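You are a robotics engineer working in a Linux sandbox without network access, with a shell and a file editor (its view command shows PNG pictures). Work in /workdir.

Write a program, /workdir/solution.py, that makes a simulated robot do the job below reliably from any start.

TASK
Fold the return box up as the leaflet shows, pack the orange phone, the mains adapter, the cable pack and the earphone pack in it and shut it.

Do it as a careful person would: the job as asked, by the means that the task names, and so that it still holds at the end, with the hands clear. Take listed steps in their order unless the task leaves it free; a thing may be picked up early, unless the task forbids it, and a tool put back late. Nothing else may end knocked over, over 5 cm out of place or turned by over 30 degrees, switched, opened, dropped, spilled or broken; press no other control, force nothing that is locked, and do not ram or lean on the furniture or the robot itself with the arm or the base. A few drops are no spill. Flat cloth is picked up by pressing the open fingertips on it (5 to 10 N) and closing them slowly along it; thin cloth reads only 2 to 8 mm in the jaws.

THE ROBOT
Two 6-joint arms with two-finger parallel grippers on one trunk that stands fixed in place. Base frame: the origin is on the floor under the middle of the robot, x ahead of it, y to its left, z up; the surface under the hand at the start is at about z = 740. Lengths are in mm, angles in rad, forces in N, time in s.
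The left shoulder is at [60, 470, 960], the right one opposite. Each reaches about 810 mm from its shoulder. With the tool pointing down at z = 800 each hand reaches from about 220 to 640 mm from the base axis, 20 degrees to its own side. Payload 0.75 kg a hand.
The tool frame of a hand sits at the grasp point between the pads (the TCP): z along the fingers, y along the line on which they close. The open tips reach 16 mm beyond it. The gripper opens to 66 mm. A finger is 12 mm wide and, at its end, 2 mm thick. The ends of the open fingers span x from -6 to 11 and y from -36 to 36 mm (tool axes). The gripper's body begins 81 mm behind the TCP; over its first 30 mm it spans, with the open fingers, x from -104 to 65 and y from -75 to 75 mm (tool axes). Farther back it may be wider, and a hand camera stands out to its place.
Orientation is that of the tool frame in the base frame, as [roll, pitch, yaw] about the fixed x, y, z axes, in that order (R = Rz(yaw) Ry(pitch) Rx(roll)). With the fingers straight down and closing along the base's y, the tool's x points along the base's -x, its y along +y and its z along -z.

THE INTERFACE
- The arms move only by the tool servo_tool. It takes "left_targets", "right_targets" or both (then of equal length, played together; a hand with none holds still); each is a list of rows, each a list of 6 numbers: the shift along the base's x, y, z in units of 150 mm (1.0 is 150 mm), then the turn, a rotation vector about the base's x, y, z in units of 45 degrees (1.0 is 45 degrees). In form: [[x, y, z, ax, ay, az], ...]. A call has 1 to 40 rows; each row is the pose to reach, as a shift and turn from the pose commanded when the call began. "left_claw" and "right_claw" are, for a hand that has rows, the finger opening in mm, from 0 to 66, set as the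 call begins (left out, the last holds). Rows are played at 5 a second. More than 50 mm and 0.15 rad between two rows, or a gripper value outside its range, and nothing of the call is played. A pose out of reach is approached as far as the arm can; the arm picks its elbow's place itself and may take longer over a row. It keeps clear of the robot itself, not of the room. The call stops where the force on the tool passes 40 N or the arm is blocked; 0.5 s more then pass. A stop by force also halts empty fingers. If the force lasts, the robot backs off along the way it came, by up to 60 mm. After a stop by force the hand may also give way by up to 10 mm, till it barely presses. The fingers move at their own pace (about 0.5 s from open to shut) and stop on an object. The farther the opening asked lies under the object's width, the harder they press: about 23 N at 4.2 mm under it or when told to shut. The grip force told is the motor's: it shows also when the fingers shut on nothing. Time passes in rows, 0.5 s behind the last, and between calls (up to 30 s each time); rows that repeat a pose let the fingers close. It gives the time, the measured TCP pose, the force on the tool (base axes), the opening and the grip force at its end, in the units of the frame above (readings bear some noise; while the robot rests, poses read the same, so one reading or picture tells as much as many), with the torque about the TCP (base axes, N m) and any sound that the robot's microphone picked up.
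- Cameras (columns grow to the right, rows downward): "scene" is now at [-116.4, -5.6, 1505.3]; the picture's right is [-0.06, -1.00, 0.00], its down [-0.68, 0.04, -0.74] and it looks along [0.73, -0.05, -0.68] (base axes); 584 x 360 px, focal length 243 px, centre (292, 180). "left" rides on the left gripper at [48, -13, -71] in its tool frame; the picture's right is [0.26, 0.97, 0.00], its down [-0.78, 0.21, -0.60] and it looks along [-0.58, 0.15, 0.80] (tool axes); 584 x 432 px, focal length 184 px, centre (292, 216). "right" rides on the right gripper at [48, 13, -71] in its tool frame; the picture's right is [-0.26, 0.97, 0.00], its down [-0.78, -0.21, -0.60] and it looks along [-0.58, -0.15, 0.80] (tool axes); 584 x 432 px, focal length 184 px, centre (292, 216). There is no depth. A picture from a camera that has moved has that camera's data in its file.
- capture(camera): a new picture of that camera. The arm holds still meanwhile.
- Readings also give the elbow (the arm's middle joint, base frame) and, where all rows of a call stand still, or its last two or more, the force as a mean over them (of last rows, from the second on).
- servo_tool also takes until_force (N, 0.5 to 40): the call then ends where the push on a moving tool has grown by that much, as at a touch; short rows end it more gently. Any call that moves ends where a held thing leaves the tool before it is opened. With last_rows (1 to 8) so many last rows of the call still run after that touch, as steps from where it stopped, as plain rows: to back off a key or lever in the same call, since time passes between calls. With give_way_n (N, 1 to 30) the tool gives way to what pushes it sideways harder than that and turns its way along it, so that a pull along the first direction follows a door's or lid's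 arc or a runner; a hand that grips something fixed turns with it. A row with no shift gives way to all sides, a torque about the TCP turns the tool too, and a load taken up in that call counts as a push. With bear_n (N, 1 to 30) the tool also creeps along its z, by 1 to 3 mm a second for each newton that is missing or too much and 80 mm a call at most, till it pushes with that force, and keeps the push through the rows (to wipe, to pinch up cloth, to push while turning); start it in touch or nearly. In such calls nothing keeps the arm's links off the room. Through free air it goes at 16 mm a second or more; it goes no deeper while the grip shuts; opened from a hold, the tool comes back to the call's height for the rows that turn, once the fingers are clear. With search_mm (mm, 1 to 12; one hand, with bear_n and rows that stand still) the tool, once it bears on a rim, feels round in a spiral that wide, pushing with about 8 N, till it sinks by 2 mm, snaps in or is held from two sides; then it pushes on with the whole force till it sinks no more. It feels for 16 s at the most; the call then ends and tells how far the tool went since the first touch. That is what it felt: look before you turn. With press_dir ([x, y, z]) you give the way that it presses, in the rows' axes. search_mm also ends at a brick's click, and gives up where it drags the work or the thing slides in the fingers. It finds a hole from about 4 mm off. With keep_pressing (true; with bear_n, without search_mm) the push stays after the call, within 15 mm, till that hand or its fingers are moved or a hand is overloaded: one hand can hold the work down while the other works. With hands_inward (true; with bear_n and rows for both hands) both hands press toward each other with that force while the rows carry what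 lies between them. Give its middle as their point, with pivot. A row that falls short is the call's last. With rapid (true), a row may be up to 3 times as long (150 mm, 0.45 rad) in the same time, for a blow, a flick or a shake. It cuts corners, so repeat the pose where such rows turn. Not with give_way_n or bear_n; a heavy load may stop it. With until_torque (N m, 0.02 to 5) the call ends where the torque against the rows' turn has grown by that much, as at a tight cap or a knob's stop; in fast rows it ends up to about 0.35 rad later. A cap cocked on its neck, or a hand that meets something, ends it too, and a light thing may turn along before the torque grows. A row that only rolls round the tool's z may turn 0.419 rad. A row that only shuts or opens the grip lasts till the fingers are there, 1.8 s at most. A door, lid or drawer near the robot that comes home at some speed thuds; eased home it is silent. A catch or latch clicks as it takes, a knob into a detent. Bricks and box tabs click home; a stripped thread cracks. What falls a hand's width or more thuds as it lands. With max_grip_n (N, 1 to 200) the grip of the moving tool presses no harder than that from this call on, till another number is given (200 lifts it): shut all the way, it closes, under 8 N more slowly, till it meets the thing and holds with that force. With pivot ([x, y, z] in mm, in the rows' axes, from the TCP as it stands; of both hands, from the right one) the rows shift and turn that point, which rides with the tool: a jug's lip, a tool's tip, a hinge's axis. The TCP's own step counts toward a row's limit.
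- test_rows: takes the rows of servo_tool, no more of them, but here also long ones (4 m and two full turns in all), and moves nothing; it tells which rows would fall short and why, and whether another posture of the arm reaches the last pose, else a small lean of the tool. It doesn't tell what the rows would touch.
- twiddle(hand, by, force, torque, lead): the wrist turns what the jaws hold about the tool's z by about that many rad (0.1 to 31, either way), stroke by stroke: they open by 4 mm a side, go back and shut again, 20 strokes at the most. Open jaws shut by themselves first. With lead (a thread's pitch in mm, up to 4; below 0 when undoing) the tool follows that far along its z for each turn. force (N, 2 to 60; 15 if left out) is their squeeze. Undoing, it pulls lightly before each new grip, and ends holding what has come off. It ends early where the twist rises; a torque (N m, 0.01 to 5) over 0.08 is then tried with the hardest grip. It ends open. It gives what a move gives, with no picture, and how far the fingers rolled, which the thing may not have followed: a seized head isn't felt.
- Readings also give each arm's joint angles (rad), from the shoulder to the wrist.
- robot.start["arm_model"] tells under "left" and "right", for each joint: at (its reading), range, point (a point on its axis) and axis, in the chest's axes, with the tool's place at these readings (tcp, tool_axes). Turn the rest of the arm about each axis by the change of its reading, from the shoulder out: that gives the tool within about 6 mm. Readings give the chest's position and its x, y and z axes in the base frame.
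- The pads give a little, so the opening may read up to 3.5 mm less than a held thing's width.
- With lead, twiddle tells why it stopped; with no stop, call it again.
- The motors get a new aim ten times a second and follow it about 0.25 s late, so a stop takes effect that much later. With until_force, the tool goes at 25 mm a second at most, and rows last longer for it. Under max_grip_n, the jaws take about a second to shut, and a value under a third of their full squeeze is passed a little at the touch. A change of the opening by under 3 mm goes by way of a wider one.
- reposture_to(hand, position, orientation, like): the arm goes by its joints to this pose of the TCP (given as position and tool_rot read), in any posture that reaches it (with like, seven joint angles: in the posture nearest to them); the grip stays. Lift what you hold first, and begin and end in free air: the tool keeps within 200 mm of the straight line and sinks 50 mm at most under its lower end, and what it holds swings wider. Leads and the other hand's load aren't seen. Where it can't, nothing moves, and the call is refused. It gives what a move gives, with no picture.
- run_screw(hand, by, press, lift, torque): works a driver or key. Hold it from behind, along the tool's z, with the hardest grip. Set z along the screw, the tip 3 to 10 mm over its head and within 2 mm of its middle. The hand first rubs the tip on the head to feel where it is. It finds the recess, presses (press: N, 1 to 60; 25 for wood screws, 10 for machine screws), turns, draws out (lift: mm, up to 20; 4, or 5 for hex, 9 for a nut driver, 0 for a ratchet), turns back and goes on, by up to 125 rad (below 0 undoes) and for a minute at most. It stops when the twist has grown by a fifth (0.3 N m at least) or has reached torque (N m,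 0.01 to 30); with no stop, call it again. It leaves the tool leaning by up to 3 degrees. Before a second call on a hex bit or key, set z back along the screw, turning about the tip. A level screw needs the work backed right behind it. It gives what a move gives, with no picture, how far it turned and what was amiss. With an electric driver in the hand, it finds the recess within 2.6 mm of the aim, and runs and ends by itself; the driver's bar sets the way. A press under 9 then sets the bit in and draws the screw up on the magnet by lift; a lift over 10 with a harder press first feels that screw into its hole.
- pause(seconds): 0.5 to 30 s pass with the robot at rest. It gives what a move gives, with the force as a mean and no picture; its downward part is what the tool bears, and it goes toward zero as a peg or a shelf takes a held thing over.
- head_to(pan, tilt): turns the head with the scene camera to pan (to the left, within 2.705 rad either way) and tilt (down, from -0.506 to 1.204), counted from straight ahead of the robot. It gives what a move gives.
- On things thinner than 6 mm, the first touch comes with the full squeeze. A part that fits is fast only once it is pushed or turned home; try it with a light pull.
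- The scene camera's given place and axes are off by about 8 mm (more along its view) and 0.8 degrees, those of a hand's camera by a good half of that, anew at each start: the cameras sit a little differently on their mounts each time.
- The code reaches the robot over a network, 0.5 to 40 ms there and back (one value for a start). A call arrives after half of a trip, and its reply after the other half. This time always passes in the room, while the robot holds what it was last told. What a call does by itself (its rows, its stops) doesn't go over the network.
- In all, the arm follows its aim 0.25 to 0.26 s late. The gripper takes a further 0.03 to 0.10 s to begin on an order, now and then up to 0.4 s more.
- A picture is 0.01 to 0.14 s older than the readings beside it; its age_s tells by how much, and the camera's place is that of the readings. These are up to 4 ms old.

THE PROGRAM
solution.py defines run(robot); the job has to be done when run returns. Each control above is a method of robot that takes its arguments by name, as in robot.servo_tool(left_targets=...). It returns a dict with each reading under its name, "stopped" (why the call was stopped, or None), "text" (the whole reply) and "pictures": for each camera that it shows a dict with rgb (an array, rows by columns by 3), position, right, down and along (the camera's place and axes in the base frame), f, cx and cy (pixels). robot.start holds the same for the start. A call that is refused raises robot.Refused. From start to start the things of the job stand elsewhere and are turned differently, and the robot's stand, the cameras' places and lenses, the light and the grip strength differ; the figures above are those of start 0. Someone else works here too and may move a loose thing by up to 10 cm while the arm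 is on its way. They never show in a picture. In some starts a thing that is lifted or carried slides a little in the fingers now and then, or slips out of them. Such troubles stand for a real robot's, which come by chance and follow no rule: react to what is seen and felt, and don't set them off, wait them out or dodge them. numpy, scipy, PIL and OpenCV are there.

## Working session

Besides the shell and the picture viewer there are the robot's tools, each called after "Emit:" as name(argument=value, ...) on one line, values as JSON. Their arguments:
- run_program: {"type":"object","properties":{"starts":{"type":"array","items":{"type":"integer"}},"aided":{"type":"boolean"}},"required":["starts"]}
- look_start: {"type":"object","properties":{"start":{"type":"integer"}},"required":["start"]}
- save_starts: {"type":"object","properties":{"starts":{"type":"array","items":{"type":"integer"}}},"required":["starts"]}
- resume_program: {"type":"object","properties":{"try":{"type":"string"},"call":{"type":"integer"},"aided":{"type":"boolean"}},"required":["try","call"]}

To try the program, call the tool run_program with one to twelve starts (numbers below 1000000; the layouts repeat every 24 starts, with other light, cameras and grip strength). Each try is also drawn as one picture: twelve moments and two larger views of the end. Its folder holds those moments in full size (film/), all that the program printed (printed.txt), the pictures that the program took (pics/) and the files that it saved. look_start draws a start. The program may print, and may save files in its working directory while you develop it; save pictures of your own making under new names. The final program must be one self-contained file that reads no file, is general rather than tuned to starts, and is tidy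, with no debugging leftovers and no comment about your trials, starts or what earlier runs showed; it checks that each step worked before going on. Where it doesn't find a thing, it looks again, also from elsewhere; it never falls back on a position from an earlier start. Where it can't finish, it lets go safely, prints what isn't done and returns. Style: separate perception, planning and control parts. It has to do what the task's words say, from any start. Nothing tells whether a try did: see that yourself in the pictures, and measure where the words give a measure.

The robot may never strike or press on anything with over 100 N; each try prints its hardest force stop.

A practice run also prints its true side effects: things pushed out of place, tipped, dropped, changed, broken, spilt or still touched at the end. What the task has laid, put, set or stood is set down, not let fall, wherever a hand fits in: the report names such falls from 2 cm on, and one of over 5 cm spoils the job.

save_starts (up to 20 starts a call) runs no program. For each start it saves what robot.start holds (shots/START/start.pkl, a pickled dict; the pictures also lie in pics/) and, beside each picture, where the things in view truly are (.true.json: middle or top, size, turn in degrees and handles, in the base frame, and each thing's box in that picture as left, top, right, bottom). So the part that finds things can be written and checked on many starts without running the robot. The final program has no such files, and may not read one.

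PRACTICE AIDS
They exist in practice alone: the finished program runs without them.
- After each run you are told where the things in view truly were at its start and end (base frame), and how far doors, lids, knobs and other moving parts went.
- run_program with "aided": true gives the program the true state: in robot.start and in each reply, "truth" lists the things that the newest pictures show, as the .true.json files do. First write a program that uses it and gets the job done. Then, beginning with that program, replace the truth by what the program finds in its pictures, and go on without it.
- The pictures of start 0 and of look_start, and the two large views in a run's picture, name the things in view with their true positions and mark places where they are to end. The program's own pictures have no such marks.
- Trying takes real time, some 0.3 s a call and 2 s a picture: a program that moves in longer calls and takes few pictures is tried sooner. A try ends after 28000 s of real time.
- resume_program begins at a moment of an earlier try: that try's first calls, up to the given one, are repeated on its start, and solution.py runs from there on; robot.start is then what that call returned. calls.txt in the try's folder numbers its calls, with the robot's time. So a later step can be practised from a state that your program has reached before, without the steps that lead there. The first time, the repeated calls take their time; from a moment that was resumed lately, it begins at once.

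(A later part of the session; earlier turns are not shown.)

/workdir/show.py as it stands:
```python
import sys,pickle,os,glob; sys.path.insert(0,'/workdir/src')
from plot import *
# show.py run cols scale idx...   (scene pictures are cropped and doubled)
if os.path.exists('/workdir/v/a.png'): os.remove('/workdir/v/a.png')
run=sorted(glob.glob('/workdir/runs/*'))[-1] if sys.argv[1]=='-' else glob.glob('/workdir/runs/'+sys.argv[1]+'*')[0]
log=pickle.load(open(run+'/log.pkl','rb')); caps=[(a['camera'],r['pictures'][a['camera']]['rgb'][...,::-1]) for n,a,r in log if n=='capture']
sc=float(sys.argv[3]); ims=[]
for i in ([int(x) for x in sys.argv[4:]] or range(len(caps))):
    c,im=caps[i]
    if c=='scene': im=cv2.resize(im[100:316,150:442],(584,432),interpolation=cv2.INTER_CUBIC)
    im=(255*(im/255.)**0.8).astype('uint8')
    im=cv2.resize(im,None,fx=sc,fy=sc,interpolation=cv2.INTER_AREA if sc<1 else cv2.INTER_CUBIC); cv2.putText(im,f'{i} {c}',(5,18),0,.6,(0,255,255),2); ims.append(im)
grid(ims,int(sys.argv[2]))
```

Emit:
run_program(starts=[3,7,9,19,16,0], aided=true)

```text
start 3: the program ran to its end; ended at 58 s after 40 calls; force stops 0; side effects: none; picture: runs/069_start3/film.png
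truly, at the start (base frame, mm): return box middle [344.0, -84.0, 741.0], turned -160.0 degrees; orange phone middle [356.0, 212.0, 748.0], turned -154.0 degrees; return box inside top [345.0, -85.0, 743.0], turned -160.0 degrees; mains adapter middle [561.0, 155.0, 751.0], turned -75.0 degrees; cable pack middle [587.0, -398.0, 750.0], turned 88.0 degrees; earphone pack middle [478.0, -458.0, 749.0], turned -9.0 degrees; return box inner wall middle [293.0, 61.0, 741.0], turned to -0.0 degrees (shut 90.0, open 0.0); return box wall top middle [302.0, 35.0, 741.0], turned to -0.0 degrees (shut 90.0, open 0.0); return box front wall middle [311.0, 9.0, 741.0], turned to -0.0 degrees (shut 90.0, open 0.0); return box left front ear middle [427.0, 52.0, 741.0], turned to -0.0 degrees (shut 90.0, open 0.0); return box left side middle [461.0, -42.0, 741.0], turned to 0.0 degrees (shut 90.0, open 0.0); return box lid middle [409.0, -265.0, 741.0], turned to -0.0 degrees (shut 90.0, open 0.0); return box back wall middle [378.0, -177.0, 741.0], turned to -0.0 degrees (shut 90.0, open 0.0); return box right lid wing middle [304.0, -306.0, 741.0], turned to 0.0 degrees (shut 90.0, open 0.0); return box lid flap middle [439.0, -349.0, 741.0], turned to 0.0 degrees (shut 90.0, open 0.0); return box right back ear middle [261.0, -218.0, 741.0], turned to 0.0 degrees (shut 90.0, open 0.0)
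truly, at the end (base frame, mm): return box middle [344.0, -84.0, 741.0], turned -160.0 degrees; orange phone middle [356.0, 212.0, 748.0], turned -154.0 degrees; return box inside top [345.0, -85.0, 743.0], turned -160.0 degrees; mains adapter middle [561.0, 155.0, 751.0], turned -75.0 degrees; cable pack middle [587.0, -398.0, 750.0], turned 88.0 degrees; earphone pack middle [478.0, -458.0, 749.0], turned -9.0 degrees; blue plug middle [350.0, 378.0, 744.0], turned 0.0 degrees; white plug middle [260.0, 363.0, 744.0], turned 0.0 degrees; return box right lid wing middle [304.0, -306.0, 741.0], turned to 0.0 degrees (shut 90.0, open 0.0); return box lid flap middle [439.0, -349.0, 741.0], turned to 0.0 degrees (shut 90.0, open 0.0); black plug middle [305.0, 575.0, 745.0], turned 0.0 degrees; return box lid middle [409.0, -265.0, 741.0], turned to -0.0 degrees (shut 90.0, open 0.0); return box right back ear middle [261.0, -218.0, 741.0], turned to 0.0 degrees (shut 90.0, open 0.0); return box back wall middle [378.0, -177.0, 741.0], turned to -0.0 degrees (shut 90.0, open 0.0); return box left lid wing middle [517.0, -230.0, 741.0], turned to 0.0 degrees (shut 90.0, open 0.0); return box right side middle [228.0, -125.0, 741.0], turned to 0.0 degrees (shut 90.0, open 0.0)
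truly, parts that move: return box inner wall turns from 90 (shut) to 0 (open) degrees: -0 at the start, -0 to -0 on the way, -0 at the end; return box wall top turns from 90 (shut) to 0 (open) degrees: -0 at the start, -0 to -0 on the way, -0 at the end; return box front wall turns from 90 (shut) to 0 (open) degrees: -0 at the start, -0 to -0 on the way, -0 at the end; return box left front ear turns from 90 (shut) to 0 (open) degrees: -0 at the start, -0 to -0 on the way, -0 at the end; return box left side turns from 90 (shut) to 0 (open) degrees: 0 at the start, 0 to 0 on the way, 0 at the end; return box lid turns from 90 (shut) to 0 (open) degrees: -0 at the start, -0 to -0 on the way, -0 at the end; return box back wall turns from 90 (shut) to 0 (open) degrees: -0 at the start, -0 to -0 on the way, -0 at the end; return box right lid wing turns from 90 (shut) to 0 (open) degrees: 0 at the start, 0 to 0 on the way, 0 at the end

start 7: the program ran to its end; ended at 58 s after 40 calls; force stops 0; side effects: none; picture: runs/069_start7/film.png
truly, at the start (base frame, mm): return box middle [410.0, -88.0, 741.0], turned -159.0 degrees; orange phone middle [437.0, 151.0, 748.0], turned 80.0 degrees; return box inside top [411.0, -89.0, 743.0], turned -159.0 degrees; mains adapter middle [333.0, 254.0, 751.0], turned -54.0 degrees; cable pack middle [516.0, -447.0, 750.0], turned 45.0 degrees; earphone pack middle [283.0, -414.0, 749.0], turned 114.0 degrees; return box right lid wing middle [374.0, -311.0, 741.0], turned to 0.0 degrees (shut 90.0, open 0.0); return box lid middle [479.0, -268.0, 741.0], turned to 0.0 degrees (shut 90.0, open 0.0); return box right back ear middle [330.0, -223.0, 741.0], turned to 0.0 degrees (shut 90.0, open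 0.0); return box lid flap middle [510.0, -351.0, 741.0], turned to 0.0 degrees (shut 90.0, open 0.0); return box back wall middle [445.0, -180.0, 741.0], turned to -0.0 degrees (shut 90.0, open 0.0); return box inner wall middle [356.0, 56.0, 741.0], turned to -0.0 degrees (shut 90.0, open 0.0); return box wall top middle [365.0, 31.0, 741.0], turned to -0.0 degrees (shut 90.0, open 0.0); return box right front ear middle [259.0, -38.0, 741.0], turned to -0.0 degrees (shut 90.0, open 0.0); return box front wall middle [375.0, 5.0, 741.0], turned to -0.0 degrees (shut 90.0, open 0.0); return box right side middle [295.0, -132.0, 741.0], turned to 0.0 degrees (shut 90.0, open 0.0)
truly, at the end (base frame, mm): return box middle [410.0, -88.0, 741.0], turned -159.0 degrees; orange phone middle [437.0, 151.0, 748.0], turned 80.0 degrees; return box inside top [411.0, -89.0, 743.0], turned -159.0 degrees; mains adapter middle [333.0, 254.0, 751.0], turned -54.0 degrees; cable pack middle [516.0, -447.0, 750.0], turned 45.0 degrees; earphone pack middle [283.0, -414.0, 749.0], turned 114.0 degrees; blue plug middle [350.0, 378.0, 744.0], turned 0.0 degrees; white plug middle [260.0, 363.0, 744.0], turned 0.0 degrees; return box right lid wing middle [374.0, -311.0, 741.0], turned to 0.0 degrees (shut 90.0, open 0.0); black plug middle [305.0, 575.0, 745.0], turned 0.0 degrees; return box lid flap middle [510.0, -351.0, 741.0], turned to 0.0 degrees (shut 90.0, open 0.0); return box right back ear middle [330.0, -223.0, 741.0], turned to 0.0 degrees (shut 90.0, open 0.0); return box lid middle [479.0, -268.0, 741.0], turned to 0.0 degrees (shut 90.0, open 0.0); return box back wall middle [445.0, -180.0, 741.0], turned to -0.0 degrees (shut 90.0, open 0.0); return box right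 side middle [295.0, -132.0, 741.0], turned to 0.0 degrees (shut 90.0, open 0.0); return box left lid wing middle [585.0, -230.0, 741.0], turned to 0.0 degrees (shut 90.0, open 0.0)
truly, parts that move: return box right lid wing turns from 90 (shut) to 0 (open) degrees: 0 at the start, 0 to 0 on the way, 0 at the end; return box lid turns from 90 (shut) to 0 (open) degrees: 0 at the start, 0 to 0 on the way, 0 at the end; return box right back ear turns from 90 (shut) to 0 (open) degrees: 0 at the start, 0 to 0 on the way, 0 at the end; return box lid flap turns from 90 (shut) to 0 (open) degrees: 0 at the start, 0 to 0 on the way, 0 at the end; return box back wall turns from 90 (shut) to 0 (open) degrees: -0 at the start, -0 to -0 on the way, -0 at the end; return box inner wall turns from 90 (shut) to 0 (open) degrees: -0 at the start, -0 to -0 on the way, -0 at the end; return box wall top turns from 90 (shut) to 0 (open) degrees: -0 at the start, -0 to -0 on the way, -0 at the end; return box right front ear turns from 90 (shut) to 0 (open) degrees: -0 at the start, -0 to -0 on the way, -0 at the end

start 9: the program ran to its end; ended at 58 s after 40 calls; force stops 0; side effects: none; picture: runs/069_start9/film.png
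truly, at the start (base frame, mm): return box middle [463.0, -105.0, 741.0], turned 2.0 degrees; orange phone middle [497.0, 301.0, 748.0], turned 38.0 degrees; return box inside top [463.0, -103.0, 743.0], turned 2.0 degrees; mains adapter middle [315.0, 342.0, 751.0], turned 132.0 degrees; cable pack middle [650.0, -376.0, 750.0], turned 33.0 degrees; earphone pack middle [321.0, -376.0, 749.0], turned -45.0 degrees; return box left lid wing middle [343.0, 87.0, 741.0], turned to 0.0 degrees (shut 90.0, open 0.0); return box left back ear middle [336.0, -11.0, 741.0], turned to 0.0 degrees (shut 90.0, open 0.0); return box lid middle [456.0, 88.0, 741.0], turned to 0.0 degrees (shut 90.0, open 0.0); return box lid flap middle [453.0, 177.0, 741.0], turned to 0.0 degrees (shut 90.0, open 0.0); return box back wall middle [460.0, -6.0, 741.0], turned to -0.0 degrees (shut 90.0, open 0.0); return box left side middle [340.0, -109.0, 741.0], turned to 0.0 degrees (shut 90.0, open 0.0); return box left front ear middle [343.0, -209.0, 741.0], turned to -0.0 degrees (shut 90.0, open 0.0); return box right lid wing middle [569.0, 95.0, 741.0], turned to 0.0 degrees (shut 90.0, open 0.0); return box wall top middle [468.0, -231.0, 741.0], turned to -0.0 degrees (shut 90.0, open 0.0); return box front wall middle [467.0, -203.0, 741.0], turned to -0.0 degrees (shut 90.0, open 0.0)
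truly, at the end (base frame, mm): return box middle [463.0, -105.0, 741.0], turned 2.0 degrees; orange phone middle [497.0, 301.0, 748.0], turned 38.0 degrees; return box inside top [463.0, -103.0, 743.0], turned 2.0 degrees; mains adapter middle [315.0, 342.0, 751.0], turned 132.0 degrees; cable pack middle [650.0, -376.0, 750.0], turned 33.0 degrees; earphone pack middle [321.0, -376.0, 749.0], turned -45.0 degrees; white plug middle [310.0, 463.0, 744.0], turned 0.0 degrees; blue plug middle [400.0, 478.0, 744.0], turned 0.0 degrees; return box inner wall middle [469.0, -258.0, 741.0], turned to -0.0 degrees (shut 90.0, open 0.0); return box left front ear middle [343.0, -209.0, 741.0], turned to -0.0 degrees (shut 90.0, open 0.0); return box wall top middle [468.0, -231.0, 741.0], turned to -0.0 degrees (shut 90.0, open 0.0); black plug middle [355.0, 675.0, 745.0], turned 0.0 degrees; return box front wall middle [467.0, -203.0, 741.0], turned to -0.0 degrees (shut 90.0, open 0.0); return box lid flap middle [453.0, 177.0, 741.0], turned to 0.0 degrees (shut 90.0, open 0.0); return box left side middle [340.0, -109.0, 741.0], turned to 0.0 degrees (shut 90.0, open 0.0); return box right front ear middle [590.0, -200.0, 741.0], turned to -0.0 degrees (shut 90.0, open 0.0)
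truly, parts that move: return box left lid wing turns from 90 (shut) to 0 (open) degrees: 0 at the start, 0 to 0 on the way, 0 at the end; return box left back ear turns from 90 (shut) to 0 (open) degrees: 0 at the start, 0 to 0 on the way, 0 at the end; return box lid turns from 90 (shut) to 0 (open) degrees: 0 at the start, 0 to 0 on the way, 0 at the end; return box lid flap turns from 90 (shut) to 0 (open) degrees: 0 at the start, 0 to 0 on the way, 0 at the end; return box back wall turns from 90 (shut) to 0 (open) degrees: -0 at the start, -0 to -0 on the way, -0 at the end; return box left side turns from 90 (shut) to 0 (open) degrees: 0 at the start, 0 to 0 on the way, 0 at the end; return box left front ear turns from 90 (shut) to 0 (open) degrees: -0 at the start, -0 to -0 on the way, -0 at the end; return box right lid wing turns from 90 (shut) to 0 (open) degrees: 0 at the start, 0 to 0 on the way, 0 at the end

start 19: the program ran to its end; ended at 55 s after 40 calls; force stops 0; side effects: none; picture: runs/069_start19/film.png
truly, at the start (base frame, mm): return box middle [325.0, 61.0, 741.0], turned 173.0 degrees; orange phone middle [591.0, 261.0, 748.0], turned -160.0 degrees; return box inside top [325.0, 59.0, 743.0], turned 173.0 degrees; mains adapter middle [424.0, 353.0, 751.0], turned -64.0 degrees; cable pack middle [494.0, -326.0, 750.0], turned -177.0 degrees; earphone pack middle [362.0, -357.0, 749.0], turned -104.0 degrees; return box left lid wing middle [413.0, -147.0, 741.0], turned to 0.0 degrees (shut 90.0, open 0.0); return box lid middle [301.0, -130.0, 741.0], turned to 0.0 degrees (shut 90.0, open 0.0); return box wall top middle [341.0, 187.0, 741.0], turned to -0.0 degrees (shut 90.0, open 0.0); return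 box inner wall middle [345.0, 214.0, 741.0], turned to -0.0 degrees (shut 90.0, open 0.0); return box front wall middle [338.0, 159.0, 741.0], turned to -0.0 degrees (shut 90.0, open 0.0); return box lid flap middle [290.0, -218.0, 741.0], turned to 0.0 degrees (shut 90.0, open 0.0); return box left back ear middle [436.0, -52.0, 741.0], turned to 0.0 degrees (shut 90.0, open 0.0); return box left front ear middle [460.0, 145.0, 741.0], turned to -0.0 degrees (shut 90.0, open 0.0); return box back wall middle [313.0, -37.0, 741.0], turned to -0.0 degrees (shut 90.0, open 0.0); return box right front ear middle [215.0, 176.0, 741.0], turned to -0.0 degrees (shut 90.0, open 0.0)
truly, at the end (base frame, mm): return box middle [325.0, 61.0, 741.0], turned 173.0 degrees; orange phone middle [591.0, 261.0, 748.0], turned -160.0 degrees; return box inside top [325.0, 59.0, 743.0], turned 173.0 degrees; mains adapter middle [424.0, 353.0, 751.0], turned -64.0 degrees; cable pack middle [494.0, -326.0, 750.0], turned -177.0 degrees; earphone pack middle [362.0, -357.0, 749.0], turned -104.0 degrees; blue plug middle [300.0, 478.0, 744.0], turned 0.0 degrees; return box lid flap middle [290.0, -218.0, 741.0], turned to 0.0 degrees (shut 90.0, open 0.0); return box inner wall middle [345.0, 214.0, 741.0], turned to -0.0 degrees (shut 90.0, open 0.0); return box wall top middle [341.0, 187.0, 741.0], turned to -0.0 degrees (shut 90.0, open 0.0); black plug middle [255.0, 675.0, 745.0], turned 0.0 degrees; return box front wall middle [338.0, 159.0, 741.0], turned to -0.0 degrees (shut 90.0, open 0.0); return box right front ear middle [215.0, 176.0, 741.0], turned to -0.0 degrees (shut 90.0, open 0.0); return box left lid wing middle [413.0, -147.0, 741.0], turned to 0.0 degrees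 (shut 90.0, open 0.0); return box lid middle [301.0, -130.0, 741.0], turned to 0.0 degrees (shut 90.0, open 0.0); return box left front ear middle [460.0, 145.0, 741.0], turned to -0.0 degrees (shut 90.0, open 0.0)
truly, parts that move: return box left lid wing turns from 90 (shut) to 0 (open) degrees: 0 at the start, 0 to 0 on the way, 0 at the end; return box lid turns from 90 (shut) to 0 (open) degrees: 0 at the start, 0 to 0 on the way, 0 at the end; return box wall top turns from 90 (shut) to 0 (open) degrees: -0 at the start, -0 to -0 on the way, -0 at the end; return box inner wall turns from 90 (shut) to 0 (open) degrees: -0 at the start, -0 to -0 on the way, -0 at the end; return box front wall turns from 90 (shut) to 0 (open) degrees: -0 at the start, -0 to -0 on the way, -0 at the end; return box lid flap turns from 90 (shut) to 0 (open) degrees: 0 at the start, 0 to 0 on the way, 0 at the end; return box left back ear turns from 90 (shut) to 0 (open) degrees: 0 at the start, 0 to 0 on the way, 0 at the end; return box left front ear turns from 90 (shut) to 0 (open) degrees: -0 at the start, -0 to -0 on the way, -0 at the end

start 16: the program ran to its end; ended at 57 s after 40 calls; force stops 0; side effects: none; picture: runs/069_start16/film.png
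truly, at the start (base frame, mm): return box middle [431.0, -62.0, 741.0], turned -168.0 degrees; orange phone middle [480.0, 218.0, 748.0], turned 98.0 degrees; return box inside top [431.0, -64.0, 743.0], turned -168.0 degrees; mains adapter middle [717.0, 221.0, 751.0], turned 128.0 degrees; cable pack middle [409.0, -435.0, 750.0], turned -44.0 degrees; earphone pack middle [313.0, -386.0, 749.0], turned 146.0 degrees; return box right front ear middle [289.0, 9.0, 741.0], turned to -0.0 degrees (shut 90.0, open 0.0); return box right back ear middle [331.0, -184.0, 741.0], turned to 0.0 degrees (shut 90.0, open 0.0); return box right side middle [310.0, -88.0, 741.0], turned to 0.0 degrees (shut 90.0, open 0.0); return box inner wall middle [398.0, 89.0, 741.0], turned to -0.0 degrees (shut 90.0, open 0.0); return box wall top middle [404.0, 62.0, 741.0], turned to -0.0 degrees (shut 90.0, open 0.0); return box front wall middle [410.0, 35.0, 741.0], turned to -0.0 degrees (shut 90.0, open 0.0); return box right lid wing middle [362.0, -277.0, 741.0], turned to 0.0 degrees (shut 90.0, open 0.0); return box back wall middle [452.0, -158.0, 741.0], turned to -0.0 degrees (shut 90.0, open 0.0); return box lid middle [472.0, -250.0, 741.0], turned to 0.0 degrees (shut 90.0, open 0.0); return box left front ear middle [530.0, 62.0, 741.0], turned to -0.0 degrees (shut 90.0, open 0.0)
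truly, at the end (base frame, mm): return box middle [431.0, -62.0, 741.0], turned -168.0 degrees; orange phone middle [480.0, 218.0, 748.0], turned 98.0 degrees; return box inside top [431.0, -64.0, 743.0], turned -168.0 degrees; mains adapter middle [717.0, 221.0, 751.0], turned 128.0 degrees; cable pack middle [409.0, -435.0, 750.0], turned -44.0 degrees; earphone pack middle [313.0, -386.0, 749.0], turned 146.0 degrees; white plug middle [310.0, 413.0, 744.0], turned 0.0 degrees; blue plug middle [400.0, 428.0, 744.0], turned 0.0 degrees; return box right lid wing middle [362.0, -277.0, 741.0], turned to 0.0 degrees (shut 90.0, open 0.0); return box lid flap middle [491.0, -337.0, 741.0], turned to 0.0 degrees (shut 90.0, open 0.0); black plug middle [355.0, 625.0, 745.0], turned 0.0 degrees; return box lid middle [472.0, -250.0, 741.0], turned to 0.0 degrees (shut 90.0, open 0.0); return box right back ear middle [331.0, -184.0, 741.0], turned to 0.0 degrees (shut 90.0, open 0.0); return box back wall middle [452.0, -158.0, 741.0], turned to -0.0 degrees (shut 90.0, open 0.0); return box left lid wing middle [583.0, -229.0, 741.0], turned to 0.0 degrees (shut 90.0, open 0.0); return box right side middle [310.0, -88.0, 741.0], turned to 0.0 degrees (shut 90.0, open 0.0)
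truly, parts that move: return box right front ear turns from 90 (shut) to 0 (open) degrees: -0 at the start, -0 to -0 on the way, -0 at the end; return box right back ear turns from 90 (shut) to 0 (open) degrees: 0 at the start, 0 to 0 on the way, 0 at the end; return box right side turns from 90 (shut) to 0 (open) degrees: 0 at the start, 0 to 0 on the way, 0 at the end; return box inner wall turns from 90 (shut) to 0 (open) degrees: -0 at the start, -0 to -0 on the way, -0 at the end; return box wall top turns from 90 (shut) to 0 (open) degrees: -0 at the start, -0 to -0 on the way, -0 at the end; return box front wall turns from 90 (shut) to 0 (open) degrees: -0 at the start, -0 to -0 on the way, -0 at the end; return box right lid wing turns from 90 (shut) to 0 (open) degrees: 0 at the start, 0 to 0 on the way, 0 at the end; return box back wall turns from 90 (shut) to 0 (open) degrees: -0 at the start, -0 to -0 on the way, -0 at the end

start 0: the program ran to its end; ended at 59 s after 40 calls; force stops 0; side effects: none; picture: runs/069_start0/film.png
truly, at the start (base frame, mm): return box middle [408.0, 26.0, 741.0], turned 165.0 degrees; orange phone middle [404.0, 377.0, 748.0], turned 114.0 degrees; return box inside top [408.0, 24.0, 743.0], turned 165.0 degrees; mains adapter middle [635.0, 276.0, 751.0], turned 11.0 degrees; cable pack middle [383.0, -351.0, 750.0], turned -24.0 degrees; earphone pack middle [629.0, -350.0, 749.0], turned 174.0 degrees; return box right front ear middle [314.0, 154.0, 741.0], turned to -0.0 degrees (shut 90.0, open 0.0); return box right side middle [288.0, 57.0, 741.0], turned to 0.0 degrees (shut 90.0, open 0.0); return box front wall middle [433.0, 122.0, 741.0], turned to -0.0 degrees (shut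 90.0, open 0.0); return box wall top middle [440.0, 149.0, 741.0], turned to -0.0 degrees (shut 90.0, open 0.0); return box inner wall middle [447.0, 175.0, 741.0], turned to -0.0 degrees (shut 90.0, open 0.0); return box lid middle [359.0, -160.0, 741.0], turned to -0.0 degrees (shut 90.0, open 0.0); return box right lid wing middle [249.0, -134.0, 741.0], turned to 0.0 degrees (shut 90.0, open 0.0); return box lid flap middle [337.0, -246.0, 741.0], turned to 0.0 degrees (shut 90.0, open 0.0); return box right back ear middle [264.0, -38.0, 741.0], turned to 0.0 degrees (shut 90.0, open 0.0); return box back wall middle [383.0, -70.0, 741.0], turned to -0.0 degrees (shut 90.0, open 0.0)
truly, at the end (base frame, mm): return box middle [408.0, 26.0, 741.0], turned 165.0 degrees; orange phone middle [404.0, 377.0, 748.0], turned 114.0 degrees; return box inside top [408.0, 24.0, 743.0], turned 165.0 degrees; mains adapter middle [635.0, 276.0, 751.0], turned 11.0 degrees; cable pack middle [383.0, -351.0, 750.0], turned -24.0 degrees; earphone pack middle [629.0, -350.0, 749.0], turned 174.0 degrees; white plug middle [310.0, 463.0, 744.0], turned 0.0 degrees; blue plug middle [400.0, 478.0, 744.0], turned 0.0 degrees; return box lid flap middle [337.0, -246.0, 741.0], turned to 0.0 degrees (shut 90.0, open 0.0); black plug middle [355.0, 675.0, 745.0], turned 0.0 degrees; return box lid middle [359.0, -160.0, 741.0], turned to -0.0 degrees (shut 90.0, open 0.0); return box left lid wing middle [468.0, -192.0, 741.0], turned to 0.0 degrees (shut 90.0, open 0.0); return box right front ear middle [314.0, 154.0, 741.0], turned to -0.0 degrees (shut 90.0, open 0.0); return box inner wall middle [447.0, 175.0, 741.0], turned to -0.0 degrees (shut 90.0, open 0.0); return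 box wall top middle [440.0, 149.0, 741.0], turned to -0.0 degrees (shut 90.0, open 0.0); return box right lid wing middle [249.0, -134.0, 741.0], turned to 0.0 degrees (shut 90.0, open 0.0)
truly, parts that move: return box right front ear turns from 90 (shut) to 0 (open) degrees: -0 at the start, -0 to -0 on the way, -0 at the end; return box right side turns from 90 (shut) to 0 (open) degrees: 0 at the start, 0 to 0 on the way, 0 at the end; return box front wall turns from 90 (shut) to 0 (open) degrees: -0 at the start, -0 to -0 on the way, -0 at the end; return box wall top turns from 90 (shut) to 0 (open) degrees: -0 at the start, -0 to -0 on the way, -0 at the end; return box inner wall turns from 90 (shut) to 0 (open) degrees: -0 at the start, -0 to -0 on the way, -0 at the end; return box lid turns from 90 (shut) to 0 (open) degrees: -0 at the start, -0 to -0 on the way, -0 at the end; return box right lid wing turns from 90 (shut) to 0 (open) degrees: 0 at the start, 0 to 0 on the way, 0 at the end; return box lid flap turns from 90 (shut) to 0 (open) degrees: 0 at the start, 0 to 0 on the way, 0 at the end
```

```bash
cd /workdir; ls runs | tail -7; python show.py 069_start7 4 0.55
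```

```text
068_start0
069_start0
069_start16
069_start19
069_start3
069_start7
069_start9
```

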